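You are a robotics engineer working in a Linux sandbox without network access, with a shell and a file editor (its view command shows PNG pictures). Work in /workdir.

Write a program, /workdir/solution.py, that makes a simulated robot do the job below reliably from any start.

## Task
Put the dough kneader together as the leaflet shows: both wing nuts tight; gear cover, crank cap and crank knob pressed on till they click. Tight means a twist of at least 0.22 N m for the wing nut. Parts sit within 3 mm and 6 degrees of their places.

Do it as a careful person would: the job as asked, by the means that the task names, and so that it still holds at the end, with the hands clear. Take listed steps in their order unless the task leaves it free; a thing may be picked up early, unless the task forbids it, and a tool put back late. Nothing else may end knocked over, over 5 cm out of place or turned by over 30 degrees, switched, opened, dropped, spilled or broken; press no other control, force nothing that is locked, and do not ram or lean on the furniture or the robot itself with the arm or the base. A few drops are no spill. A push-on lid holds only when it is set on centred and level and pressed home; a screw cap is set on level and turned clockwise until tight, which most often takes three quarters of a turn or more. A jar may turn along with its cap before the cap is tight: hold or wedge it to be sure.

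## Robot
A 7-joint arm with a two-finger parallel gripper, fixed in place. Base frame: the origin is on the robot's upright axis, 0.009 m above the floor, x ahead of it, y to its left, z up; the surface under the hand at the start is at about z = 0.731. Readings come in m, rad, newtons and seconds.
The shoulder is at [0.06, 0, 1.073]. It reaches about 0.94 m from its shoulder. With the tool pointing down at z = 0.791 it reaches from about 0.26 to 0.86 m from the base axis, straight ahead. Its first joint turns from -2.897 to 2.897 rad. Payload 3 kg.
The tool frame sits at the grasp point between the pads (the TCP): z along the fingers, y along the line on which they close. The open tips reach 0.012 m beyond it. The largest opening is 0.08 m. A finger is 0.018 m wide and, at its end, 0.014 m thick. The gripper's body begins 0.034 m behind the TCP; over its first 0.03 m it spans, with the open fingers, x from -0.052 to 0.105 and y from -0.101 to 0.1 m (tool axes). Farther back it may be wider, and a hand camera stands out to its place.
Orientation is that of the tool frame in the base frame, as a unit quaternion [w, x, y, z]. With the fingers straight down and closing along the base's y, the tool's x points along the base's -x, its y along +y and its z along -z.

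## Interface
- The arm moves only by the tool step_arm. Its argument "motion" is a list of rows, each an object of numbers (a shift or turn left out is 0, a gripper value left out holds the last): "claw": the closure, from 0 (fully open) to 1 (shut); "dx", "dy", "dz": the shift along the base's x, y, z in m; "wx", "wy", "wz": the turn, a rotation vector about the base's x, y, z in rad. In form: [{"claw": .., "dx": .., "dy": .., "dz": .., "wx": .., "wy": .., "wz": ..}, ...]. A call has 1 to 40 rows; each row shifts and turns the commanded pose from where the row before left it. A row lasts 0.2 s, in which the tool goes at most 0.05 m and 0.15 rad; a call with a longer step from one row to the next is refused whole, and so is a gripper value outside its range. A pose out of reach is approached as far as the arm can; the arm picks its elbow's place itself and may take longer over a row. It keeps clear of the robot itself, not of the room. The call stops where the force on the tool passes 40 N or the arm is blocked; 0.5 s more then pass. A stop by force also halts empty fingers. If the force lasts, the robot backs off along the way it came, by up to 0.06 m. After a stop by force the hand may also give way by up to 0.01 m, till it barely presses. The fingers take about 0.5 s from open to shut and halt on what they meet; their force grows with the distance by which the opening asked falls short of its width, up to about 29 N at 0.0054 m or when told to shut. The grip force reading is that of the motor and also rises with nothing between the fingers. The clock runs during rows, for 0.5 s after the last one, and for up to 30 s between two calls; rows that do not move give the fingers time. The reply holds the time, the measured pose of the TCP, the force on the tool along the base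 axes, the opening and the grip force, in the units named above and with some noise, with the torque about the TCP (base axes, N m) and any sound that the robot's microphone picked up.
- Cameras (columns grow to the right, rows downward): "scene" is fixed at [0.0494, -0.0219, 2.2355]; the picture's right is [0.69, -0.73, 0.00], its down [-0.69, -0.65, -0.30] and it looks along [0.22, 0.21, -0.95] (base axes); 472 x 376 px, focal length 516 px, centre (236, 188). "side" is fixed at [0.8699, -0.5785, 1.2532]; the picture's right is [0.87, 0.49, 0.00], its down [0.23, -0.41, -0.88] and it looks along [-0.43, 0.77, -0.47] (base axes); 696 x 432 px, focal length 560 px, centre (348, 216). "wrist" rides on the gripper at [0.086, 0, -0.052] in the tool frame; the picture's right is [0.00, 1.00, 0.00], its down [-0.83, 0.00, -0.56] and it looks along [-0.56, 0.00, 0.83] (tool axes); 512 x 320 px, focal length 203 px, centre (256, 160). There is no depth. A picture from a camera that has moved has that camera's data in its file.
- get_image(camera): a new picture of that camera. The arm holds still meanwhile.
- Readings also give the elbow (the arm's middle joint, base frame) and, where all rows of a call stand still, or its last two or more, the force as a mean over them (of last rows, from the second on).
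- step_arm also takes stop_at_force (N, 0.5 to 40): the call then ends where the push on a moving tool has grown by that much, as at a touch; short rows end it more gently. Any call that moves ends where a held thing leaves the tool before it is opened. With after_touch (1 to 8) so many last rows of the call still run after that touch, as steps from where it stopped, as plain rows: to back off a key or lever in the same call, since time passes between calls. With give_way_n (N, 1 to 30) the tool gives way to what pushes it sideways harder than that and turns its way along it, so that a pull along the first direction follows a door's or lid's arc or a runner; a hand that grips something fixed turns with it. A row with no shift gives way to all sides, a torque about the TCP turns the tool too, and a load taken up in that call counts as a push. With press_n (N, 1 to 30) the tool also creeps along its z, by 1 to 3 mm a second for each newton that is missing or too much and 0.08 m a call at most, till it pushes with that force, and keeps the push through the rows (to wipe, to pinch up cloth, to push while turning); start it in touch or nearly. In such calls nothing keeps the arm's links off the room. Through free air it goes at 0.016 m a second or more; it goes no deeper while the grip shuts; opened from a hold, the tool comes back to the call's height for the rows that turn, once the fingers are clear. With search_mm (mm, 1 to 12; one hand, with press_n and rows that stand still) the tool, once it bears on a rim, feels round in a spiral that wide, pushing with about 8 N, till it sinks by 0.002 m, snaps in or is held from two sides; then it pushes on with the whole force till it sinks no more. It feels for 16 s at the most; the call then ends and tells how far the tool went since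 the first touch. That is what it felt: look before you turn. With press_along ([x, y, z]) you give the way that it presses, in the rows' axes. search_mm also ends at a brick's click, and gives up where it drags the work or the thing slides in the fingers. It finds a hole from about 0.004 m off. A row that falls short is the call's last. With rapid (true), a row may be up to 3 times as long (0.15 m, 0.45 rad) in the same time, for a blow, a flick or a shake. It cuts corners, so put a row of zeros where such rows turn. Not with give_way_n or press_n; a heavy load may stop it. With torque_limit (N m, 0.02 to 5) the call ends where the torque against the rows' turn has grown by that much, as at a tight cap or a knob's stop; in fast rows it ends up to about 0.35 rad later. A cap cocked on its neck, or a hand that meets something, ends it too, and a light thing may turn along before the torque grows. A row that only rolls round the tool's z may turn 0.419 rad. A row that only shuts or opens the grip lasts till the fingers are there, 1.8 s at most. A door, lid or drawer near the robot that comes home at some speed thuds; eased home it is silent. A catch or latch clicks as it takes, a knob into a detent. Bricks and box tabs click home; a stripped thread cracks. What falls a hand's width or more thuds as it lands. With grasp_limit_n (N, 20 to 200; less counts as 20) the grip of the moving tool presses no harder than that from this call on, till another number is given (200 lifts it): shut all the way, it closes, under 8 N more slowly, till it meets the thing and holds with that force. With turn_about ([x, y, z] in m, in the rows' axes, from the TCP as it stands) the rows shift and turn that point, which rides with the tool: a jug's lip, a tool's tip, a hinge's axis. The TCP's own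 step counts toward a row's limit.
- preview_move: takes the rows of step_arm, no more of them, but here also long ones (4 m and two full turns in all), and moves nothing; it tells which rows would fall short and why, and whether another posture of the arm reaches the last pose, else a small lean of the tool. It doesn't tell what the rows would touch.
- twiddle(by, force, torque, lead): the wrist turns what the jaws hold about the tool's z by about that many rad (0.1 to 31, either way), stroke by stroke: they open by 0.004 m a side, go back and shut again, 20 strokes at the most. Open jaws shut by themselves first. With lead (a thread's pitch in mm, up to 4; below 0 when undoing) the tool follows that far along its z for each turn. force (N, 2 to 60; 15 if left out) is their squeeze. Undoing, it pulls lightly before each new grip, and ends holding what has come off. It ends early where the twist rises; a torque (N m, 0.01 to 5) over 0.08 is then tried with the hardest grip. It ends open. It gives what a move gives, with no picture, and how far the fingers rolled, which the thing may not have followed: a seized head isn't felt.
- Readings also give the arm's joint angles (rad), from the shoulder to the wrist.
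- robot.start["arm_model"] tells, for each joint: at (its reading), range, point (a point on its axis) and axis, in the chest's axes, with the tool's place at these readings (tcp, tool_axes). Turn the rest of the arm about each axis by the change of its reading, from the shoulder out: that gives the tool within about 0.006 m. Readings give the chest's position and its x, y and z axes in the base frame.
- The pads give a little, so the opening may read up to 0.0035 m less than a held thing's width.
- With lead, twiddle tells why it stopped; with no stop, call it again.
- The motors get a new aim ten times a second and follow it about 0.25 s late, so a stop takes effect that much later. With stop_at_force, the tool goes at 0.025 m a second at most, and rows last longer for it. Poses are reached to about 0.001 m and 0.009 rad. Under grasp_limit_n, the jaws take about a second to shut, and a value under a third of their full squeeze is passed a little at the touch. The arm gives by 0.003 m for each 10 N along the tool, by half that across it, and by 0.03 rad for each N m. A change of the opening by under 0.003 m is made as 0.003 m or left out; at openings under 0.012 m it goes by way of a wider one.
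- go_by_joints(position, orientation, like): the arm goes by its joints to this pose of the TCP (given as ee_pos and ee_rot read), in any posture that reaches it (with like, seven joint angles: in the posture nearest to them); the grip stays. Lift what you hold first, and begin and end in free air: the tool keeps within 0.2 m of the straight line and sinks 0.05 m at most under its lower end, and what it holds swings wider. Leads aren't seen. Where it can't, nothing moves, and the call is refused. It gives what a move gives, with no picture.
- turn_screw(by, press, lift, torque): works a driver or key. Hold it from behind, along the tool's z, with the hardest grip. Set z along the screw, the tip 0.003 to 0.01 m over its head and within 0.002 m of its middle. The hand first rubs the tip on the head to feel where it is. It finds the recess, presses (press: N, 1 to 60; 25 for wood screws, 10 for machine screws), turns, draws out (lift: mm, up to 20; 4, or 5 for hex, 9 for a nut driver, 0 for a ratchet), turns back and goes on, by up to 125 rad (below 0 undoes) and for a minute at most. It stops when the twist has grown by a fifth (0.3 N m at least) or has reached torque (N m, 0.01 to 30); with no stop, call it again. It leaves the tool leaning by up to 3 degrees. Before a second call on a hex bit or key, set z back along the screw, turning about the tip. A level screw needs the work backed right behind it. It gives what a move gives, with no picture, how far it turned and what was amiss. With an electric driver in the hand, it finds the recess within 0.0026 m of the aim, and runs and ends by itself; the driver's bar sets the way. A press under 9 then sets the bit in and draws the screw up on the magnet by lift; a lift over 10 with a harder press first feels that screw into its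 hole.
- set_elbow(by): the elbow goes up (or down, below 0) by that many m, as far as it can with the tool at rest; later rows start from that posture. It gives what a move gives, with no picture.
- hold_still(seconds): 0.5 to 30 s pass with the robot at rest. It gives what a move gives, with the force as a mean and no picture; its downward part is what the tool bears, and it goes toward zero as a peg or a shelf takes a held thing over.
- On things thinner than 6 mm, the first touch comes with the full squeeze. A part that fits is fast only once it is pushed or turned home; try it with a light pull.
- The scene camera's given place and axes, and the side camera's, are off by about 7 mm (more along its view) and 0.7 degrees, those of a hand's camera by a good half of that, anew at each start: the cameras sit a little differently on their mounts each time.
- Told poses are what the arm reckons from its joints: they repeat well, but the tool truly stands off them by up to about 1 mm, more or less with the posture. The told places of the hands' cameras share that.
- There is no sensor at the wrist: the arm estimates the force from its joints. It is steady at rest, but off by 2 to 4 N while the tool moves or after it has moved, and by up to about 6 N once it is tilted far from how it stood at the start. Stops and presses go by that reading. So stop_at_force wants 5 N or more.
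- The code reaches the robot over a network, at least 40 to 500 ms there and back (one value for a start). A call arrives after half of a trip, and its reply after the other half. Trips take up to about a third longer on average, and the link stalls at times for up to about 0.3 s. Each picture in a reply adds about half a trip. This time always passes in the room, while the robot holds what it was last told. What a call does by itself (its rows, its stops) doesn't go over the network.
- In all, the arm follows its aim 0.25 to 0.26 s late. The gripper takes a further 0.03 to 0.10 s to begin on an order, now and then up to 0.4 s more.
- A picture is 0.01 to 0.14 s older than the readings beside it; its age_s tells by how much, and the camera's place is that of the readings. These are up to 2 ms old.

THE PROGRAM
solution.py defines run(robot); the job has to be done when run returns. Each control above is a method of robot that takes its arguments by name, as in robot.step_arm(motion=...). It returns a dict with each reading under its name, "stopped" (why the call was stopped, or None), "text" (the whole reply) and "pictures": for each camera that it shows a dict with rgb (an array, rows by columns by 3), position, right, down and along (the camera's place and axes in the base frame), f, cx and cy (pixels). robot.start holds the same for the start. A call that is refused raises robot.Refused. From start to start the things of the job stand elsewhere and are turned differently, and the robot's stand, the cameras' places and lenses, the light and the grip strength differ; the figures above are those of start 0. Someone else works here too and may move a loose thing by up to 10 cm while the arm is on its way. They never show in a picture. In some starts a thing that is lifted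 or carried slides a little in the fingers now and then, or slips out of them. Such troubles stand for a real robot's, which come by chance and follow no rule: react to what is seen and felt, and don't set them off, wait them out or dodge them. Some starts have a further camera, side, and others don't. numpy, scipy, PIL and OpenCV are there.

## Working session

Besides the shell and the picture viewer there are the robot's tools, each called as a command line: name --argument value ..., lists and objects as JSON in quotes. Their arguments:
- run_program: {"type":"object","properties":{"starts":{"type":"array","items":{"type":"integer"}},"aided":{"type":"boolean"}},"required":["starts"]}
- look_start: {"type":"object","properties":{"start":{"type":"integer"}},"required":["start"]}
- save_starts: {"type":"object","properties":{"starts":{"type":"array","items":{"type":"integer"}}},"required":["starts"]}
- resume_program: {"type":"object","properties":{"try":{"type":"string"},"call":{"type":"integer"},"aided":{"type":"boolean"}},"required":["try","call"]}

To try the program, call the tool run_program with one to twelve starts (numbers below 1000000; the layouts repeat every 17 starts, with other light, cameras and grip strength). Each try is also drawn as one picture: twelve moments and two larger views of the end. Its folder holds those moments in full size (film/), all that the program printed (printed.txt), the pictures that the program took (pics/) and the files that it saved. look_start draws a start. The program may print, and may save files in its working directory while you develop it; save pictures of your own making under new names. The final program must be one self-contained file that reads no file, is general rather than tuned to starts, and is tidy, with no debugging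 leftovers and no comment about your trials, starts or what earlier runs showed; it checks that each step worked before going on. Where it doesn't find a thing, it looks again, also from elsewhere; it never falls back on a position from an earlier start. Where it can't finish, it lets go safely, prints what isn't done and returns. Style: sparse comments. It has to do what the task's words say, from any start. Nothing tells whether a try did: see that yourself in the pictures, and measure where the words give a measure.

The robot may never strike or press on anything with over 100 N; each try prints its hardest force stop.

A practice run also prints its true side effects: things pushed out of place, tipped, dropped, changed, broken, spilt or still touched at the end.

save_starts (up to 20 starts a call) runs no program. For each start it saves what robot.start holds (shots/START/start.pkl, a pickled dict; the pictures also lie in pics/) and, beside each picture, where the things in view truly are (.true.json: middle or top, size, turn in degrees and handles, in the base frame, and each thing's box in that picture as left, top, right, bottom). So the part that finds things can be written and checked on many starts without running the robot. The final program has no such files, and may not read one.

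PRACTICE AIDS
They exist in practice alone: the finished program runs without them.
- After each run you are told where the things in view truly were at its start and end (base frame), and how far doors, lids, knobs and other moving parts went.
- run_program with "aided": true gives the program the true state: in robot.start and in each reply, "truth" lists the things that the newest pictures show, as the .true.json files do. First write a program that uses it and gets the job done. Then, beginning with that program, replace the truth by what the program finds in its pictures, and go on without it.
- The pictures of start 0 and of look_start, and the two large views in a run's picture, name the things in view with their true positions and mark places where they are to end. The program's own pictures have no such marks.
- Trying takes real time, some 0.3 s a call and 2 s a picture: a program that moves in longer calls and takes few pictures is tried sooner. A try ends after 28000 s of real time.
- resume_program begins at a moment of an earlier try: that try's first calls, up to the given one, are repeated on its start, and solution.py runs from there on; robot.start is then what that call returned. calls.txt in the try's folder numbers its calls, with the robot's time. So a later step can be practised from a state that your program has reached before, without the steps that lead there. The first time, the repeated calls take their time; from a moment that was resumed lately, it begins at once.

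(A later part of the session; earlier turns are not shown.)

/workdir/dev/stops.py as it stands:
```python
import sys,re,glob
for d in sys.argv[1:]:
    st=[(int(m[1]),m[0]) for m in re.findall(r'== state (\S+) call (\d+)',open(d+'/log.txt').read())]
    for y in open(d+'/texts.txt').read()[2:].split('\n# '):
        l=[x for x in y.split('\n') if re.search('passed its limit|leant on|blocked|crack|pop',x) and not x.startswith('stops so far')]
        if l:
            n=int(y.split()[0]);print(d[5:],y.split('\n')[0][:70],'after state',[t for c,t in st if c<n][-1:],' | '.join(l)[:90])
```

run_program --starts '[1,2,3,4,5,6,7,8,10,11,14,15]'

```text
start 1: the program ran to its end; ended at 535 s after 236 calls; force stops 0; side effects: none; picture: runs/033_start1/film.png
truly, at the start (base frame, m): kneader base middle [0.467, 0.201, 0.816], turned -58.0 degrees; kneader bowl middle [0.338, 0.583, 0.798], turned -82.0 degrees; drive shaft middle [0.357, 0.37, 0.818], turned -60.0 degrees; dough blade middle [0.14, 0.511, 0.775], turned 70.0 degrees; pillar sleeve middle [0.469, 0.435, 0.805], turned -60.0 degrees; pillar sleeve middle [0.413, 0.403, 0.805], turned -60.0 degrees; kneader bridge middle [0.661, -0.142, 0.779], turned 30.0 degrees; post washer middle [0.456, -0.047, 0.761], turned -60.0 degrees; post washer middle [0.483, -0.095, 0.761], turned -60.0 degrees; brass bush middle [0.617, -0.086, 0.761], turned -60.0 degrees; large gear middle [0.834, 0.057, 0.754], turned 147.0 degrees; steel pinion middle [0.655, -0.005, 0.781], turned 17.0 degrees; kneader crank middle [0.401, -0.002, 0.758], turned 66.0 degrees; breaker rod middle [0.229, 0.37, 0.793], turned -60.0 degrees; water dripper middle [0.297, 0.206, 0.767], turned -156.0 degrees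; wing nut middle [0.368, 0.079, 0.754], turned 139.0 degrees
truly, at the end (base frame, m): kneader base middle [0.467, 0.201, 0.816], turned -58.0 degrees; kneader bowl middle [0.338, 0.583, 0.798], turned -82.0 degrees; drive shaft middle [0.169, 0.632, 0.81], turned -2.0 degrees; dough blade middle [0.797, 0.199, 0.77], turned 24.0 degrees; pillar sleeve middle [0.469, 0.435, 0.805], turned -60.0 degrees; pillar sleeve middle [0.413, 0.403, 0.805], turned -60.0 degrees; kneader bridge middle [0.661, -0.142, 0.779], turned 30.0 degrees; post washer middle [0.456, -0.047, 0.761], turned -60.0 degrees; post washer middle [0.483, -0.095, 0.761], turned -60.0 degrees; brass bush middle [0.647, -0.344, 0.753], turned 150.0 degrees; large gear middle [0.834, 0.057, 0.754], turned 147.0 degrees; steel pinion middle [0.655, -0.005, 0.781], turned 17.0 degrees; kneader crank middle [0.401, -0.002, 0.758], turned 66.0 degrees; breaker rod middle [0.229, 0.37, 0.793], turned -60.0 degrees; water dripper middle [0.297, 0.206, 0.767], turned -156.0 degrees; wing nut middle [0.66, 0.262, 0.754], turned -119.0 degrees

start 2: the program ran to its end; ended at 1600 s after 624 calls; force stops 0; side effects: none; picture: runs/033_start2/film.png
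truly, at the start (base frame, m): kneader base middle [0.403, 0.407, 0.817], turned -40.0 degrees; kneader bowl middle [0.128, 0.721, 0.799], turned 144.0 degrees; drive shaft middle [0.241, 0.529, 0.819], turned -39.0 degrees; dough blade middle [-0.003, 0.589, 0.779], turned 158.0 degrees; pillar sleeve middle [0.323, 0.63, 0.806], turned -39.0 degrees; pillar sleeve middle [0.282, 0.579, 0.806], turned -39.0 degrees; kneader bridge middle [0.705, 0.157, 0.78], turned 51.0 degrees; post washer middle [0.48, 0.173, 0.763], turned -39.0 degrees; post washer middle [0.522, 0.138, 0.763], turned -39.0 degrees; brass bush middle [0.645, 0.193, 0.762], turned -39.0 degrees; large gear middle [0.726, 0.301, 0.763], turned -39.0 degrees; steel pinion middle [0.804, 0.372, 0.774], turned -171.0 degrees; kneader crank middle [0.417, 0.206, 0.759], turned 46.0 degrees; breaker rod middle [0.121, 0.485, 0.794], turned -39.0 degrees; water dripper middle [0.099, 0.421, 0.768], turned 68.0 degrees; wing nut middle [0.24, 0.375, 0.755], turned -35.0 degrees
truly, at the end (base frame, m): kneader base middle [0.403, 0.407, 0.817], turned -40.0 degrees; kneader bowl middle [0.128, 0.721, 0.799], turned 144.0 degrees; drive shaft middle [0.241, 0.529, 0.819], turned -39.0 degrees; dough blade middle [-0.003, 0.589, 0.779], turned 158.0 degrees; pillar sleeve middle [0.323, 0.63, 0.806], turned -39.0 degrees; pillar sleeve middle [0.282, 0.579, 0.806], turned -39.0 degrees; kneader bridge middle [0.704, 0.157, 0.78], turned 51.0 degrees; post washer middle [0.48, 0.173, 0.763], turned -39.0 degrees; post washer middle [0.522, 0.138, 0.763], turned -39.0 degrees; brass bush middle [0.645, 0.193, 0.762], turned -39.0 degrees; large gear middle [0.726, 0.301, 0.763], turned -39.0 degrees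; steel pinion middle [0.812, 0.064, 0.774], turned 60.0 degrees; kneader crank middle [0.556, 0.437, 0.755], turned 109.0 degrees; breaker rod middle [0.531, 0.6, 0.753], turned -149.0 degrees; water dripper middle [0.05, 0.446, 0.762], turned 61.0 degrees; wing nut middle [0.57, 0.522, 0.755], turned -89.0 degrees

start 3: the program ran to its end; ended at 1035 s after 399 calls; force stops 0; side effects: none; picture: runs/033_start3/film.png
truly, at the start (base frame, m): kneader base middle [0.439, 0.463, 0.803], turned -48.0 degrees; kneader bowl middle [0.269, 0.769, 0.785], turned -50.0 degrees; drive shaft middle [0.302, 0.614, 0.804], turned -50.0 degrees; dough blade middle [0.11, 0.7, 0.764], turned -16.0 degrees; pillar sleeve middle [0.401, 0.697, 0.792], turned -50.0 degrees; pillar sleeve middle [0.352, 0.656, 0.792], turned -50.0 degrees; kneader bridge middle [0.69, 0.162, 0.766], turned 40.0 degrees; post washer middle [0.472, 0.22, 0.748], turned -50.0 degrees; post washer middle [0.507, 0.178, 0.748], turned -50.0 degrees; brass bush middle [0.638, 0.209, 0.747], turned -50.0 degrees; large gear middle [0.675, 0.281, 0.748], turned 173.0 degrees; steel pinion middle [0.528, 0.084, 0.76], turned -70.0 degrees; kneader crank middle [0.361, 0.339, 0.745], turned -38.0 degrees; breaker rod middle [0.176, 0.592, 0.78], turned -50.0 degrees; water dripper middle [0.236, 0.463, 0.753], turned 23.0 degrees; wing nut middle [0.303, 0.406, 0.741], turned 58.0 degrees
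truly, at the end (base frame, m): kneader base middle [0.445, 0.465, 0.803], turned -45.0 degrees; kneader bowl middle [0.269, 0.769, 0.785], turned -50.0 degrees; drive shaft middle [0.302, 0.614, 0.804], turned -50.0 degrees; dough blade middle [0.11, 0.7, 0.764], turned -16.0 degrees; pillar sleeve middle [0.362, 0.673, 0.749], turned 48.0 degrees; pillar sleeve middle [0.569, 0.575, 0.784], turned -14.0 degrees; kneader bridge middle [0.69, 0.162, 0.766], turned 40.0 degrees; post washer middle [0.472, 0.219, 0.748], turned -50.0 degrees; post washer middle [0.507, 0.177, 0.748], turned -50.0 degrees; brass bush middle [0.638, 0.209, 0.747], turned -50.0 degrees; large gear middle [0.675, 0.281, 0.748], turned 174.0 degrees; steel pinion middle [0.528, 0.084, 0.76], turned -70.0 degrees; kneader crank middle [0.818, 0.089, 0.745], turned -150.0 degrees; breaker rod middle [0.176, 0.592, 0.78], turned -50.0 degrees; water dripper middle [0.236, 0.463, 0.753], turned 23.0 degrees; wing nut middle [0.303, 0.406, 0.741], turned 58.0 degrees

start 4: the program ran to its end; ended at 751 s after 307 calls; force stops 1, the hardest at 42 N; side effects: none; picture: runs/033_start4/film.png
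truly, at the start (base frame, m): kneader base middle [0.506, 0.173, 0.818], turned -59.0 degrees; kneader bowl middle [0.349, 0.558, 0.8], turned -122.0 degrees; drive shaft middle [0.382, 0.343, 0.82], turned -57.0 degrees; dough blade middle [0.227, 0.413, 0.78], turned -141.0 degrees; pillar sleeve middle [0.491, 0.414, 0.807], turned -57.0 degrees; pillar sleeve middle [0.436, 0.379, 0.807], turned -57.0 degrees; kneader bridge middle [0.71, -0.153, 0.781], turned 33.0 degrees; post washer middle [0.5, -0.069, 0.763], turned -57.0 degrees; post washer middle [0.53, -0.115, 0.763], turned -57.0 degrees; brass bush middle [0.664, -0.099, 0.763], turned -57.0 degrees; large gear middle [0.559, -0.06, 0.764], turned 55.0 degrees; steel pinion middle [0.428, -0.032, 0.775], turned -106.0 degrees; kneader crank middle [0.665, 0.008, 0.768], turned -57.0 degrees; breaker rod middle [0.254, 0.338, 0.795], turned -57.0 degrees; water dripper middle [0.38, 0.075, 0.769], turned 105.0 degrees; wing nut middle [0.623, -0.13, 0.764], turned -19.0 degrees
truly, at the end (base frame, m): kneader base middle [0.504, 0.172, 0.818], turned -58.0 degrees; kneader bowl middle [0.349, 0.558, 0.8], turned -122.0 degrees; drive shaft middle [0.382, 0.343, 0.82], turned -57.0 degrees; dough blade middle [0.227, 0.413, 0.78], turned -141.0 degrees; pillar sleeve middle [0.491, 0.414, 0.807], turned -57.0 degrees; pillar sleeve middle [0.634, 0.299, 0.799], turned -139.0 degrees; kneader bridge middle [0.71, -0.153, 0.781], turned 33.0 degrees; post washer middle [0.53, -0.114, 0.763], turned -57.0 degrees; brass bush middle [0.663, -0.099, 0.763], turned -57.0 degrees; large gear middle [0.559, -0.06, 0.764], turned 55.0 degrees; steel pinion middle [0.428, -0.032, 0.775], turned -106.0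 degrees; kneader crank middle [0.665, 0.008, 0.768], turned -57.0 degrees; breaker rod middle [0.254, 0.338, 0.795], turned -57.0 degrees; water dripper middle [0.38, 0.075, 0.769], turned 105.0 degrees; wing nut middle [0.622, -0.13, 0.764], turned -19.0 degrees; wing nut middle [0.139, 0.566, 0.756], turned 120.0 degrees

start 5: the program ran to its end; ended at 705 s after 339 calls; force stops 0; side effects: none; picture: runs/033_start5/film.png
truly, at the start (base frame, m): kneader base middle [0.38, 0.414, 0.815], turned -32.0 degrees; kneader bowl middle [0.118, 0.646, 0.797], turned -32.0 degrees; drive shaft middle [0.198, 0.509, 0.816], turned -32.0 degrees; dough blade middle [-0.02, 0.497, 0.776], turned -117.0 degrees; pillar sleeve middle [0.266, 0.619, 0.804], turned -32.0 degrees; pillar sleeve middle [0.232, 0.564, 0.804], turned -32.0 degrees; kneader bridge middle [0.707, 0.2, 0.778], turned 58.0 degrees; post washer middle [0.481, 0.187, 0.76], turned -32.0 degrees; post washer middle [0.528, 0.158, 0.76], turned -32.0 degrees; brass bush middle [0.642, 0.229, 0.759], turned -32.0 degrees; large gear middle [0.8, 0.427, 0.752], turned 179.0 degrees; steel pinion middle [0.611, 0.156, 0.78], turned 136.0 degrees; kneader crank middle [0.61, 0.331, 0.765], turned 148.0 degrees; breaker rod middle [0.085, 0.449, 0.792], turned -32.0 degrees; water dripper middle [0.217, 0.372, 0.765], turned 156.0 degrees; wing nut middle [0.412, 0.23, 0.753], turned 108.0 degrees
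truly, at the end (base frame, m): kneader base middle [0.38, 0.414, 0.815], turned -32.0 degrees; kneader bowl middle [0.118, 0.646, 0.797], turned -32.0 degrees; drive shaft middle [-0.126, 0.591, 0.808], turned -150.0 degrees; dough blade middle [-0.02, 0.497, 0.776], turned -117.0 degrees; pillar sleeve middle [0.266, 0.619, 0.804], turned -32.0 degrees; pillar sleeve middle [0.232, 0.564, 0.804], turned -32.0 degrees; kneader bridge middle [0.707, 0.2, 0.778], turned 58.0 degrees; post washer middle [0.514, 0.534, 0.744], turned -54.0 degrees; post washer middle [0.528, 0.158, 0.76], turned -32.0 degrees; brass bush middle [0.642, 0.229, 0.759], turned -32.0 degrees; large gear middle [0.785, 0.056, 0.752], turned -150.0 degrees; steel pinion middle [0.816, 0.15, 0.772], turned 60.0 degrees; kneader crank middle [0.61, 0.331, 0.765], turned 148.0 degrees; breaker rod middle [0.085, 0.449, 0.792], turned -32.0 degrees; water dripper middle [0.217, 0.372, 0.765], turned 156.0 degrees; wing nut middle [0.412, 0.23, 0.753], turned 108.0 degrees

start 6: the program ran to its end; ended at 1000 s after 391 calls; force stops 0; side effects: none; picture: runs/033_start6/film.png
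truly, at the start (base frame, m): kneader base middle [0.523, 0.383, 0.811], turned -55.0 degrees; kneader bowl middle [0.381, 0.764, 0.793], turned -132.0 degrees; drive shaft middle [0.42, 0.547, 0.813], turned -56.0 degrees; dough blade middle [0.188, 0.694, 0.769], turned 59.0 degrees; pillar sleeve middle [0.529, 0.619, 0.8], turned -56.0 degrees; pillar sleeve middle [0.474, 0.583, 0.8], turned -56.0 degrees; kneader bridge middle [0.754, 0.054, 0.774], turned 34.0 degrees; post washer middle [0.543, 0.137, 0.756], turned -56.0 degrees; post washer middle [0.574, 0.091, 0.756], turned -56.0 degrees; brass bush middle [0.707, 0.107, 0.756], turned -56.0 degrees; large gear middle [0.904, 0.219, 0.749], turned 140.0 degrees; steel pinion middle [0.758, 0.147, 0.776], turned -56.0 degrees; kneader crank middle [0.448, 0.233, 0.753], turned 163.0 degrees; breaker rod middle [0.293, 0.541, 0.788], turned -56.0 degrees; water dripper middle [0.38, 0.352, 0.762], turned 151.0 degrees; wing nut middle [0.813, -0.046, 0.749], turned 173.0 degrees
truly, at the end (base frame, m): kneader base middle [0.523, 0.383, 0.811], turned -55.0 degrees; kneader bowl middle [0.381, 0.764, 0.793], turned -132.0 degrees; drive shaft middle [0.42, 0.547, 0.813], turned -56.0 degrees; dough blade middle [0.188, 0.694, 0.769], turned 59.0 degrees; pillar sleeve middle [0.529, 0.619, 0.8], turned -56.0 degrees; pillar sleeve middle [0.474, 0.583, 0.8], turned -56.0 degrees; kneader bridge middle [0.754, 0.054, 0.774], turned 34.0 degrees; post washer middle [0.543, 0.137, 0.756], turned -56.0 degrees; post washer middle [0.574, 0.091, 0.756], turned -56.0 degrees; brass bush middle [0.707, 0.107, 0.756], turned -56.0 degrees; large gear middle [0.708, 0.42, 0.749], turned -90.0 degrees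; steel pinion middle [0.758, 0.147, 0.776], turned -56.0 degrees; kneader crank middle [0.748, -0.138, 0.753], turned -150.0 degrees; breaker rod middle [0.678, 0.5, 0.747], turned -128.0 degrees; water dripper middle [0.623, 0.55, 0.756], turned 38.0 degrees; wing nut middle [0.813, -0.046, 0.749], turned 173.0 degrees

start 7: the program ran to its end; ended at 483 s after 253 calls; force stops 0; side effects: none; picture: runs/033_start7/film.png
truly, at the start (base frame, m): kneader base middle [0.429, -0.207, 0.803], turned -102.0 degrees; kneader bowl middle [0.598, 0.164, 0.785], turned 67.0 degrees; drive shaft middle [0.47, -0.007, 0.805], turned -103.0 degrees; dough blade middle [0.382, 0.186, 0.765], turned 13.0 degrees; pillar sleeve middle [0.597, -0.036, 0.792], turned -103.0 degrees; pillar sleeve middle [0.533, -0.021, 0.792], turned -103.0 degrees; kneader bridge middle [0.342, -0.588, 0.766], turned -13.0 degrees; post washer middle [0.256, -0.378, 0.748], turned -103.0 degrees; post washer middle [0.244, -0.432, 0.748], turned -103.0 degrees; brass bush middle [0.347, -0.517, 0.748], turned -103.0 degrees; large gear middle [0.48, -0.542, 0.749], turned -103.0 degrees; steel pinion middle [0.635, -0.557, 0.76], turned 69.0 degrees; kneader crank middle [0.61, -0.611, 0.745], turned -12.0 degrees; breaker rod middle [0.378, 0.081, 0.78], turned -103.0 degrees; water dripper middle [0.292, 0.037, 0.754], turned 174.0 degrees; wing nut middle [0.28, -0.168, 0.741], turned -178.0 degrees
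truly, at the end (base frame, m): kneader base middle [0.429, -0.207, 0.803], turned -102.0 degrees; kneader bowl middle [0.598, 0.164, 0.785], turned 67.0 degrees; drive shaft middle [0.47, -0.007, 0.805], turned -103.0 degrees; dough blade middle [0.382, 0.186, 0.765], turned 13.0 degrees; pillar sleeve middle [0.597, -0.036, 0.792], turned -103.0 degrees; pillar sleeve middle [0.533, -0.021, 0.792], turned -103.0 degrees; kneader bridge middle [0.342, -0.588, 0.766], turned -13.0 degrees; post washer middle [0.256, -0.378, 0.748], turned -103.0 degrees; post washer middle [0.244, -0.432, 0.748], turned -103.0 degrees; brass bush middle [0.347, -0.517, 0.748], turned -103.0 degrees; large gear middle [0.628, -0.328, 0.741], turned 0.0 degrees; steel pinion middle [0.635, -0.557, 0.76], turned 69.0 degrees; kneader crank middle [0.61, -0.611, 0.745], turned -12.0 degrees; breaker rod middle [0.655, -0.252, 0.739], turned 147.0 degrees; water dripper middle [0.653, -0.18, 0.748], turned 97.0 degrees; wing nut middle [0.28, -0.168, 0.741], turned -178.0 degrees

start 8: the program ran to its end; ended at 825 s after 336 calls; force stops 0; side effects: none; picture: runs/033_start8/film.png
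truly, at the start (base frame, m): kneader base middle [0.377, 0.405, 0.816], turned -39.0 degrees; kneader bowl middle [0.157, 0.677, 0.798], turned -41.0 degrees; drive shaft middle [0.214, 0.529, 0.818], turned -41.0 degrees; dough blade middle [0.022, 0.529, 0.778], turned -129.0 degrees; pillar sleeve middle [0.299, 0.628, 0.806], turned -41.0 degrees; pillar sleeve middle [0.256, 0.578, 0.806], turned -41.0 degrees; kneader bridge middle [0.668, 0.145, 0.78], turned 49.0 degrees; post washer middle [0.443, 0.167, 0.762], turned -41.0 degrees; post washer middle [0.485, 0.131, 0.762], turned -41.0 degrees; brass bush middle [0.609, 0.183, 0.761], turned -41.0 degrees; large gear middle [0.781, 0.447, 0.754], turned 16.0 degrees; steel pinion middle [0.378, 0.147, 0.774], turned 147.0 degrees; kneader crank middle [0.58, 0.287, 0.767], turned -41.0 degrees; breaker rod middle [0.093, 0.488, 0.794], turned -41.0 degrees; water dripper middle [0.347, 0.236, 0.767], turned 165.0 degrees; wing nut middle [0.523, 0.108, 0.762], turned 103.0 degrees
truly, at the end (base frame, m): kneader base middle [0.377, 0.405, 0.816], turned -39.0 degrees; kneader bowl middle [0.157, 0.677, 0.798], turned -41.0 degrees; drive shaft middle [0.214, 0.529, 0.818], turned -41.0 degrees; dough blade middle [0.022, 0.529, 0.778], turned -129.0 degrees; pillar sleeve middle [0.299, 0.628, 0.806], turned -41.0 degrees; pillar sleeve middle [0.262, 0.506, 0.754], turned -36.0 degrees; kneader bridge middle [0.666, 0.143, 0.78], turned 50.0 degrees; post washer middle [0.44, 0.164, 0.762], turned -41.0 degrees; post washer middle [0.482, 0.129, 0.762], turned -40.0 degrees; brass bush middle [0.606, 0.181, 0.761], turned -40.0 degrees; large gear middle [0.714, -0.023, 0.754], turned 0.0 degrees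; steel pinion middle [0.378, 0.147, 0.774], turned 147.0 degrees; kneader crank middle [0.464, 0.618, 0.759], turned -90.0 degrees; breaker rod middle [0.093, 0.488, 0.794], turned -41.0 degrees; water dripper middle [-0.096, 0.666, 0.762], turned 11.0 degrees; wing nut middle [0.52, 0.105, 0.762], turned 104.0 degrees

start 10: the program ran to its end; ended at 831 s after 387 calls; force stops 0; side effects: none; picture: runs/033_start10/film.png
truly, at the start (base frame, m): kneader base middle [0.441, 0.371, 0.815], turned -42.0 degrees; kneader bowl middle [0.214, 0.65, 0.797], turned -42.0 degrees; drive shaft middle [0.269, 0.501, 0.817], turned -42.0 degrees; dough blade middle [0.051, 0.574, 0.777], turned -30.0 degrees; pillar sleeve middle [0.355, 0.598, 0.804], turned -42.0 degrees; pillar sleeve middle [0.312, 0.549, 0.804], turned -42.0 degrees; kneader bridge middle [0.716, 0.109, 0.778], turned 48.0 degrees; post washer middle [0.492, 0.135, 0.76], turned -42.0 degrees; post washer middle [0.533, 0.098, 0.76], turned -42.0 degrees; brass bush middle [0.657, 0.148, 0.76], turned -42.0 degrees; large gear middle [0.81, 0.36, 0.753], turned -19.0 degrees; steel pinion middle [0.732, 0.218, 0.78], turned -57.0 degrees; kneader crank middle [0.561, 0.163, 0.765], turned -52.0 degrees; breaker rod middle [0.147, 0.462, 0.792], turned -42.0 degrees; water dripper middle [0.233, 0.359, 0.766], turned 111.0 degrees; wing nut middle [0.309, 0.302, 0.753], turned -31.0 degrees
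truly, at the end (base frame, m):

start 11: the program ran to its end; ended at 662 s after 298 calls; force stops 0; side effects: none; picture: runs/033_start11/film.png
truly, at the start (base frame, m): kneader base middle [0.476, 0.053, 0.821], turned -84.0 degrees; kneader bowl middle [0.529, 0.461, 0.802], turned 20.0 degrees; drive shaft middle [0.466, 0.255, 0.822], turned -86.0 degrees; dough blade middle [0.327, 0.496, 0.779], turned 58.0 degrees; pillar sleeve middle [0.596, 0.264, 0.81], turned -86.0 degrees; pillar sleeve middle [0.531, 0.259, 0.81], turned -86.0 degrees; kneader bridge middle [0.513, -0.339, 0.784], turned 4.0 degrees; post washer middle [0.371, -0.163, 0.766], turned -86.0 degrees; post washer middle [0.375, -0.218, 0.766], turned -86.0 degrees; brass bush middle [0.498, -0.27, 0.765], turned -86.0 degrees; large gear middle [0.606, -0.254, 0.766], turned -105.0 degrees; steel pinion middle [0.353, -0.271, 0.786], turned -26.0 degrees; kneader crank middle [0.329, -0.004, 0.763], turned 138.0 degrees; breaker rod middle [0.352, 0.312, 0.798], turned -86.0 degrees; water dripper middle [0.322, 0.072, 0.771], turned -85.0 degrees; wing nut middle [0.833, -0.171, 0.758], turned -165.0 degrees
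truly, at the end (base frame, m): kneader base middle [0.476, 0.053, 0.821], turned -84.0 degrees; kneader bowl middle [0.529, 0.461, 0.802], turned 20.0 degrees; drive shaft middle [0.398, 0.595, 0.814], turned -59.0 degrees; dough blade middle [0.709, 0.049, 0.774], turned 29.0 degrees; pillar sleeve middle [0.596, 0.264, 0.81], turned -86.0 degrees; pillar sleeve middle [0.531, 0.259, 0.81], turned -86.0 degrees; kneader bridge middle [0.513, -0.339, 0.784], turned 4.0 degrees; post washer middle [0.371, -0.163, 0.766], turned -86.0 degrees; post washer middle [0.375, -0.218, 0.766], turned -86.0 degrees; brass bush middle [0.637, -0.054, 0.757], turned 41.0 degrees; large gear middle [0.606, -0.254, 0.766], turned -105.0 degrees; steel pinion middle [0.353, -0.271, 0.786], turned -26.0 degrees; kneader crank middle [0.444, -0.487, 0.763], turned 150.0 degrees; breaker rod middle [0.352, 0.312, 0.798], turned -86.0 degrees; water dripper middle [0.322, 0.072, 0.771], turned -85.0 degrees; wing nut middle [0.833, -0.171, 0.758], turned -165.0 degrees

start 14: the program ran to its end; ended at 819 s after 326 calls; force stops 0; side effects: none; picture: runs/033_start14/film.png
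truly, at the start (base frame, m): kneader base middle [0.242, 0.408, 0.802], turned -30.0 degrees; kneader bowl middle [-0.009, 0.661, 0.784], turned -32.0 degrees; drive shaft middle [0.07, 0.524, 0.804], turned -32.0 degrees; dough blade middle [-0.183, 0.519, 0.764], turned -140.0 degrees; pillar sleeve middle [0.139, 0.634, 0.791], turned -32.0 degrees; pillar sleeve middle [0.104, 0.579, 0.791], turned -32.0 degrees; kneader bridge middle [0.578, 0.214, 0.765], turned 58.0 degrees; post washer middle [0.352, 0.201, 0.748], turned -32.0 degrees; post washer middle [0.399, 0.172, 0.748], turned -32.0 degrees; brass bush middle [0.513, 0.243, 0.747], turned -32.0 degrees; large gear middle [0.662, 0.187, 0.74], turned 59.0 degrees; steel pinion middle [0.458, 0.158, 0.767], turned -122.0 degrees; kneader crank middle [0.469, 0.341, 0.752], turned -32.0 degrees; breaker rod middle [-0.043, 0.465, 0.779], turned -32.0 degrees; water dripper middle [0.102, 0.306, 0.753], turned -74.0 degrees; wing nut middle [0.228, 0.265, 0.74], turned 139.0 degrees
truly, at the end (base frame, m): kneader base middle [0.242, 0.408, 0.802], turned -30.0 degrees; kneader bowl middle [-0.009, 0.661, 0.784], turned -32.0 degrees; drive shaft middle [0.07, 0.524, 0.804], turned -32.0 degrees; dough blade middle [-0.183, 0.519, 0.764], turned -140.0 degrees; pillar sleeve middle [0.139, 0.634, 0.791], turned -32.0 degrees; pillar sleeve middle [0.104, 0.579, 0.791], turned -32.0 degrees; kneader bridge middle [0.578, 0.214, 0.765], turned 58.0 degrees; brass bush middle [0.513, 0.243, 0.747], turned -32.0 degrees; large gear middle [0.662, 0.187, 0.74], turned 59.0 degrees; steel pinion middle [0.777, 0.271, 0.759], turned 60.0 degrees; kneader crank middle [0.516, 0.589, 0.744], turned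 -90.0 degrees; breaker rod middle [0.369, 0.589, 0.738], turned 55.0 degrees; water dripper middle [0.102, 0.306, 0.753], turned -74.0 degrees; wing nut middle [0.658, 0.062, 0.74], turned -150.0 degrees; wing nut middle [0.617, 0.503, 0.74], turned -22.0 degrees; gear cover middle [0.504, 0.407, 0.754], turned -32.0 degrees

start 15: the program ran to its end; ended at 850 s after 371 calls; force stops 0; side effects: none; picture: runs/033_start15/film.png
truly, at the start (base frame, m): kneader base middle [0.486, -0.056, 0.815], turned -93.0 degrees; kneader bowl middle [0.582, 0.388, 0.796], turned 120.0 degrees; drive shaft middle [0.482, 0.149, 0.817], turned -93.0 degrees; dough blade middle [0.391, 0.31, 0.777], turned -93.0 degrees; pillar sleeve middle [0.612, 0.142, 0.804], turned -93.0 degrees; pillar sleeve middle [0.547, 0.145, 0.804], turned -93.0 degrees; kneader bridge middle [0.454, -0.445, 0.778], turned -3.0 degrees; post washer middle [0.334, -0.253, 0.76], turned -93.0 degrees; post washer middle [0.331, -0.308, 0.76], turned -93.0 degrees; brass bush middle [0.448, -0.375, 0.76], turned -93.0 degrees; large gear middle [0.697, -0.375, 0.753], turned 111.0 degrees; steel pinion middle [0.512, -0.252, 0.78], turned 83.0 degrees; kneader crank middle [0.345, 0.0, 0.757], turned 26.0 degrees; breaker rod middle [0.376, 0.22, 0.792], turned -93.0 degrees; water dripper middle [0.315, 0.116, 0.766], turned 106.0 degrees; wing nut middle [0.319, -0.073, 0.753], turned 158.0 degrees
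truly, at the end (base frame, m): kneader base middle [0.486, -0.056, 0.815], turned -93.0 degrees; kneader bowl middle [0.582, 0.389, 0.796], turned 120.0 degrees; drive shaft middle [0.659, -0.046, 0.809], turned 0.0 degrees; dough blade middle [0.39, 0.311, 0.777], turned -94.0 degrees; pillar sleeve middle [0.61, 0.142, 0.804], turned -93.0 degrees; pillar sleeve middle [0.546, 0.146, 0.804], turned -93.0 degrees; kneader bridge middle [0.455, -0.446, 0.778], turned -3.0 degrees; post washer middle [0.557, -0.569, 0.744], turned -159.0 degrees; post washer middle [0.334, -0.309, 0.76], turned -93.0 degrees; brass bush middle [0.45, -0.376, 0.76], turned -93.0 degrees; large gear middle [0.697, -0.375, 0.753], turned 111.0 degrees; steel pinion middle [0.748, -0.172, 0.772], turned -150.0 degrees; kneader crank middle [0.412, -0.585, 0.757], turned -29.0 degrees; breaker rod middle [0.375, 0.221, 0.792], turned -94.0 degrees; water dripper middle [0.315, 0.116, 0.766], turned 106.0 degrees; wing nut middle [0.399, 0.473, 0.753], turned -60.0 degrees
```

```bash
cd /workdir; for r in runs/033_*; do echo $r; grep -E 'STEP|TROUBLE|FAILED|untwist' $r/log.txt | cut -c1-140; cat $r/printed.txt | tail -3; done; python3 dev/stops.py runs/033_*
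```

```text
runs/033_start1
STEP 0 blade
TROUBLE DROP heard: thud
TROUBLE none: RECOVERED in 46 s [ -0.29  -0.15 -48.37] yaw -0.4 tilt [0.4 0.5]
STEP 1 cover
TROUBLE DROP heard: thud
TROUBLE none: RECOVERED in 45 s [ 10.09  -0.36 -27.99] yaw -180.0 tilt [ 0.2 -0.2]
STEP 2 bush
TROUBLE DROP 
TROUBLE none: RECOVERED in 42 s [  0.    -0.47 -21.08] yaw -99.7 tilt [-0.1  0.1]
STEP 3 shaft
TROUBLE DROP heard: thud
TROUBLE none: RECOVERED in 39 s [   0.51   -0.31 -117.17] yaw -88.2 tilt [ 0.  -0.2]
runs/033_start10
STEP 0 cap
TROUBLE DROP heard: thud
TROUBLE none: RECOVERED in 36 s [  0.27  -0.02 -14.51] yaw -90.2 tilt [-0.   0.5]
STEP 1 crank
TROUBLE DROP heard: thud
TROUBLE none: RECOVERED in 42 s [ 36.16   0.03 -13.24] yaw -179.9 tilt [-0.3 -1. ]
STEP 2 sleeve
TROUBLE DROP heard: thud
TROUBLE the sleeve can't be reached 
TROUBLE the sleeve can't be reached 
TROUBLE the sleeve can't be reached 
TROUBLE the sleeve can't be reached 
TROUBLE none: RECOVERED in 316 s [  0.6   -0.21 -98.58] yaw 63.0 tilt [-0.1 -0.4]
STEP 3 dripper
TROUBLE DROP heard: thud
TROUBLE none: RECOVERED in 35 s [  0.43  -0.47 -47.1 ] yaw -87.3 tilt [-0.5 -0.4]
runs/033_start11
STEP 0 blade
TROUBLE DROP heard: thud
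TROUBLE none: RECOVERED in 40 s [ -0.91  -0.09 -48.69] yaw -15.2 tilt [-0.1  1. ]
STEP 1 cover
TROUBLE DROP heard: thud
TROUBLE none: RECOVERED in 44 s [  9.97   0.11 -27.59] yaw 180.0 tilt [ 0.1 -0.4]
STEP 2 bush
TROUBLE DROP heard: thud
TROUBLE none: RECOVERED in 113 s [  0.61   0.06 -20.77] yaw -1.6 tilt [-0.1 -0. ]
STEP 3 shaft
TROUBLE DROP heard: thud
TROUBLE none: RECOVERED in 34 s [  -0.88    0.16 -117.89] yaw -31.0 tilt [0.1 0.4]
runs/033_start14
STEP 0 rod
TROUBLE DROP heard: thud
TROUBLE none: RECOVERED in 55 s [ 70.5   -0.42 -33.36] yaw 0.4 tilt [ -0.2 -70.3]
STEP 1 pinion
TROUBLE DROP heard: thud
TROUBLE none: RECOVERED in 192 s [ -0.04  -0.13 -32.87] yaw 44.5 tilt [0.1 0.1]
STEP 2 nut
TROUBLE DROP 
TROUBLE none: RECOVERED in 114 s [ -0.03  -0.37 -13.37] yaw 0.6 tilt [0.1 0.3]
STEP 3 crank
TROUBLE DROP heard: thud
TROUBLE none: RECOVERED in 54 s [ 35.56  -0.37 -13.41] yaw 179.7 tilt [-0.4 -0.6]
runs/033_start15
STEP 0 shaft
TROUBLE DROP heard: thud
TROUBLE none: RECOVERED in 101 s [   0.01   -0.08 -117.98] yaw -29.8 tilt [0. 0.]
STEP 1 knob
TROUBLE DROP heard: thud
TROUBLE none: RECOVERED in 95 s [ -1.03  -0.2  -27.29] yaw -117.2 tilt [-0.1  1. ]
STEP 2 washer
TROUBLE DROP heard: thud
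TROUBLE none: RECOVERED in 38 s [  0.05  -0.04 -11.46] yaw -58.4 tilt [-0.1 -0.1]
STEP 3 pinion
TROUBLE DROP heard: thud
TROUBLE none: RECOVERED in 196 s [ -0.45  -0.22 -32.58] yaw -120.7 tilt [-0.1  1.4]
runs/033_start2
STEP 0 rod
TROUBLE DROP heard: thud
TROUBLE none: RECOVERED in 80 s [ 58.16  -0.31 -50.87] yaw 27.4 tilt [ -0.  -54.8]
STEP 1 pinion
TROUBLE DROP heard: thud
TROUBLE none: RECOVERED in 85 s [ -0.82  -0.36 -32.36] yaw 74.8 tilt [-0.1  1.5]
STEP 2 nut
TROUBLE DROP heard: thud
TROUBLE none: RECOVERED in 162 s [  0.09  -0.28 -14.45] yaw -179.8 tilt [0.1 1.2]
STEP 3 crank
TROUBLE DROP heard: thud
TROUBLE the crank has moved 
TROUBLE the crank can't be taken as it lies 
TROUBLE the crank can't be taken as it lies 
TROUBLE the crank can't be taken as it lies 
TROUBLE the crank can't be taken as it lies 
TROUBLE the crank can't be taken as it lies 
TROUBLE FATAL gave up
TROUBLE x 
runs/033_start3
STEP 0 sleeve
TROUBLE DROP heard: thud
TROUBLE none: RECOVERED in 39 s [  0.23  -0.16 -98.01] yaw -60.7 tilt [-0.  0.]
STEP 1 nut
TROUBLE DROP heard: thud
TROUBLE the nut has moved 
TROUBLE the nut can't be taken as it lies 
TROUBLE none: RECOVERED in 704 s [  0.42  -0.   -13.34] yaw -0.1 tilt [-0.1 -0.3]
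runs/033_start4
STEP 0 sleeve
TROUBLE DROP heard: thud
TROUBLE something is in the way of the fingers 
TROUBLE none: RECOVERED in 72 s [-57.89   2.   -75.31] yaw 161.5 tilt [ 1.  40.3]
STEP 1 nut
TROUBLE DROP heard: thud
TROUBLE the part slipped out of the fingers stopped in row 9: the held thing left the tool; the commanded pose is now the measured one
TROUBLE none: RECOVERED in 414 s [  0.43   0.05 -13.87] yaw 0.1 tilt [-0.1 -0.9]
runs/033_start5
TROUBLE the part slipped out of the fingers stopped in row 8: the held thing left the tool; the commanded pose is now the measured one
STEP 0 shaft
TROUBLE DROP heard: thud
TROUBLE none: RECOVERED in 162 s [   0.15   -0.   -117.75] yaw 30.0 tilt [ 0. -0.]
STEP 1 knob
TROUBLE DROP heard: thud
TROUBLE none: RECOVERED in 116 s [ -0.64   0.01 -27.23] yaw -135.3 tilt [0.  0.7]
STEP 2 washer
TROUBLE DROP heard: thud
TROUBLE none: RECOVERED in 35 s [  0.29   0.01 -11.2 ] yaw -133.0 tilt [-0.   0.1]
TROUBLE FATAL the part slipped out of the fingers
TROUBLE x stopped in row 25: the held thing left the tool; the commanded pose is now the measured one
STEP 3 pinion
TROUBLE DROP heard: thud
TROUBLE none: RECOVERED in 38 s [ -0.44  -0.01 -32.22] yaw 15.4 tilt [0.  0.9]
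runs/033_start6
STEP 0 gear
TROUBLE DROP heard: thud
TROUBLE none: RECOVERED in 45 s [ -0.45   0.33 -21.71] yaw 30.3 tilt [-0.2  1.5]
STEP 1 dripper
TROUBLE DROP heard: thud
TROUBLE none: RECOVERED in 47 s [ -0.78   0.29 -47.28] yaw -60.5 tilt [-0.2  1.3]
STEP 2 rod
TROUBLE DROP heard: thud
TROUBLE the rod has moved 
TROUBLE none: RECOVERED in 129 s [-51.83   0.97 -61.45] yaw -179.6 tilt [ 0.7 44.6]
STEP 3 knob
TROUBLE DROP heard: thud
TROUBLE none: RECOVERED in 282 s [ -0.45   0.36 -26.8 ] yaw -118.5 tilt [-0.1  0. ]
runs/033_start7
STEP 0 gear
TROUBLE DROP heard: thud
TROUBLE none: RECOVERED in 38 s [ -0.84  -0.13 -21.19] yaw 179.4 tilt [-0.2  2.1]
STEP 1 dripper
TROUBLE DROP heard: thud
TROUBLE none: RECOVERED in 35 s [  6.95  -0.21 -45.5 ] yaw -1.2 tilt [ -0.1 -11.6]
STEP 2 rod
TROUBLE DROP heard: thud
TROUBLE none: RECOVERED in 83 s [-48.92   2.88 -63.7 ] yaw 161.9 tilt [ 1.4 41.7]
STEP 3 knob
TROUBLE DROP heard: thud
TROUBLE none: RECOVERED in 39 s [-15.23  -0.1  -20.55] yaw 180.0 tilt [-0.  42.2]
runs/033_start8
TROUBLE the fingers missed the part 
STEP 0 cap
TROUBLE DROP heard: thud
TROUBLE none: RECOVERED in 40 s [  0.53   0.07 -14.18] yaw -126.1 tilt [-0.   0.4]
STEP 1 crank
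TROUBLE DROP heard: thud
TROUBLE none: RECOVERED in 48 s [  0.81  -0.04 -14.34] yaw -179.7 tilt [-0.2 -1.3]
STEP 2 sleeve
TROUBLE DROP 
TROUBLE the sleeve can't be reached out of reach, approached as far as the arm can: row 1
TROUBLE something is in the way of the fingers 
TROUBLE the sleeve can't be reached 
TROUBLE the sleeve can't be reached 
TROUBLE the sleeve can't be reached 
TROUBLE the sleeve can't be reached 
TROUBLE FATAL gave up
TROUBLE x 
STEP 3 dripper
TROUBLE DROP 
TROUBLE none: RECOVERED in 104 s [ -6.8    0.84 -45.55] yaw -164.9 tilt [ 0.9 10.3]
033_start4 103 step_arm {'motion': 17, 'stop_at_force': 12}  after state ['-1'] stopped in row 14: the force on the tool passed its limit at 42 N (the readings are from a
```

```bash
cd /workdir; cat build.sh; cat tmp/sab.py; cat tmp/sab1.py; cat tmp/full.py; wc -l src/*
```

```text
#!/bin/bash
cd /workdir; if [ -n "$1" ]; then cat src/*.py dev/harness.py "$@" > solution.py; else cat src/*.py | grep -v '^ *log(' > solution.py; fi; python3 -m py_compile solution.py && wc -l solution.py
def ticket(tag):
    for k in range(99):
        try: _os.makedirs(f'/workdir/tmp/tickets/{tag}_{k}');return k
        except FileExistsError: pass
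def get(b,t,s):
    for _ in range(6):
        try:
            if b.held: b.put_down(b.obstacles())
            return b.fetch(t,[(shift(z=w.loose)@g,w.toll) for w in s.ways() for g in b.goals(s)[0]])
        except Trouble as e: b.recover(e)
    raise Lost('gave up')
def sabotage(b,names,rng,limit):
    for i,n in enumerate(names):
        if b.arm.reply['t']>limit: break
        t=b.part(n,False);s=next(s for s in STEPS if s.name==n)
        log('STEP',i,n)
        try:
            get(b,t,s);a=b.arm
            way=unit((b.base.middle-t.middle)*(1,1,0))
            a.rise(rng.uniform(.03,.1),.03)
            T=pose(way*.02)@a.aim@pose(turn=rng.normal(0,.1,3))
            a.line(reachable(T));a.loaded=False
            a.follow([reachable(pose(way*.012*k)@a.aim) for k in (1,2)],min(a.width+.012,.08))
            b.recover(Trouble('DROP'));t0=a.reply['t']
            get(b,t,s)
            log('TROUBLE none: RECOVERED in %.0f s'%(a.reply['t']-t0),show(b.hold))
            b.put_down(b.obstacles())
            if t.fallen: b.locate(t)
        except Trouble as e:
            log('TROUBLE FATAL',e)
            try: b.recover(Trouble('x'));b.retire()
            except Trouble: pass
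        save_state(b,i)
def sab_run(robot,tag,plans,limit):
    try:
        k=ticket(tag);b=Job(Spy(robot));b.survey();save_state(b,'survey');b.gather();save_state(b,-1)
        sabotage(b,plans[k%len(plans)].split(),np.random.default_rng(k),limit)
    except Exception:
        import traceback;log('FAILED',traceback.format_exc())
def run(robot): sab_run(robot,'b',['sleeve nut cover cap','shaft knob washer pinion','rod pinion nut crank','cap crank sleeve dripper','gear dripper rod knob','blade cover bush shaft'],750)
_run=run
def run(robot):
    try: _run(Spy(robot))
    except Exception:
        import traceback;log('FAILED',traceback.format_exc())
   129 src/a_base.py
   138 src/b_shapes.py
   150 src/c_parts.py
   170 src/d_vision.py
   245 src/e_find.py
   225 src/f_arm.py
   293 src/g_bench.py
   340 src/h_handle.py
   382 src/i_job.py
  2072 total
```

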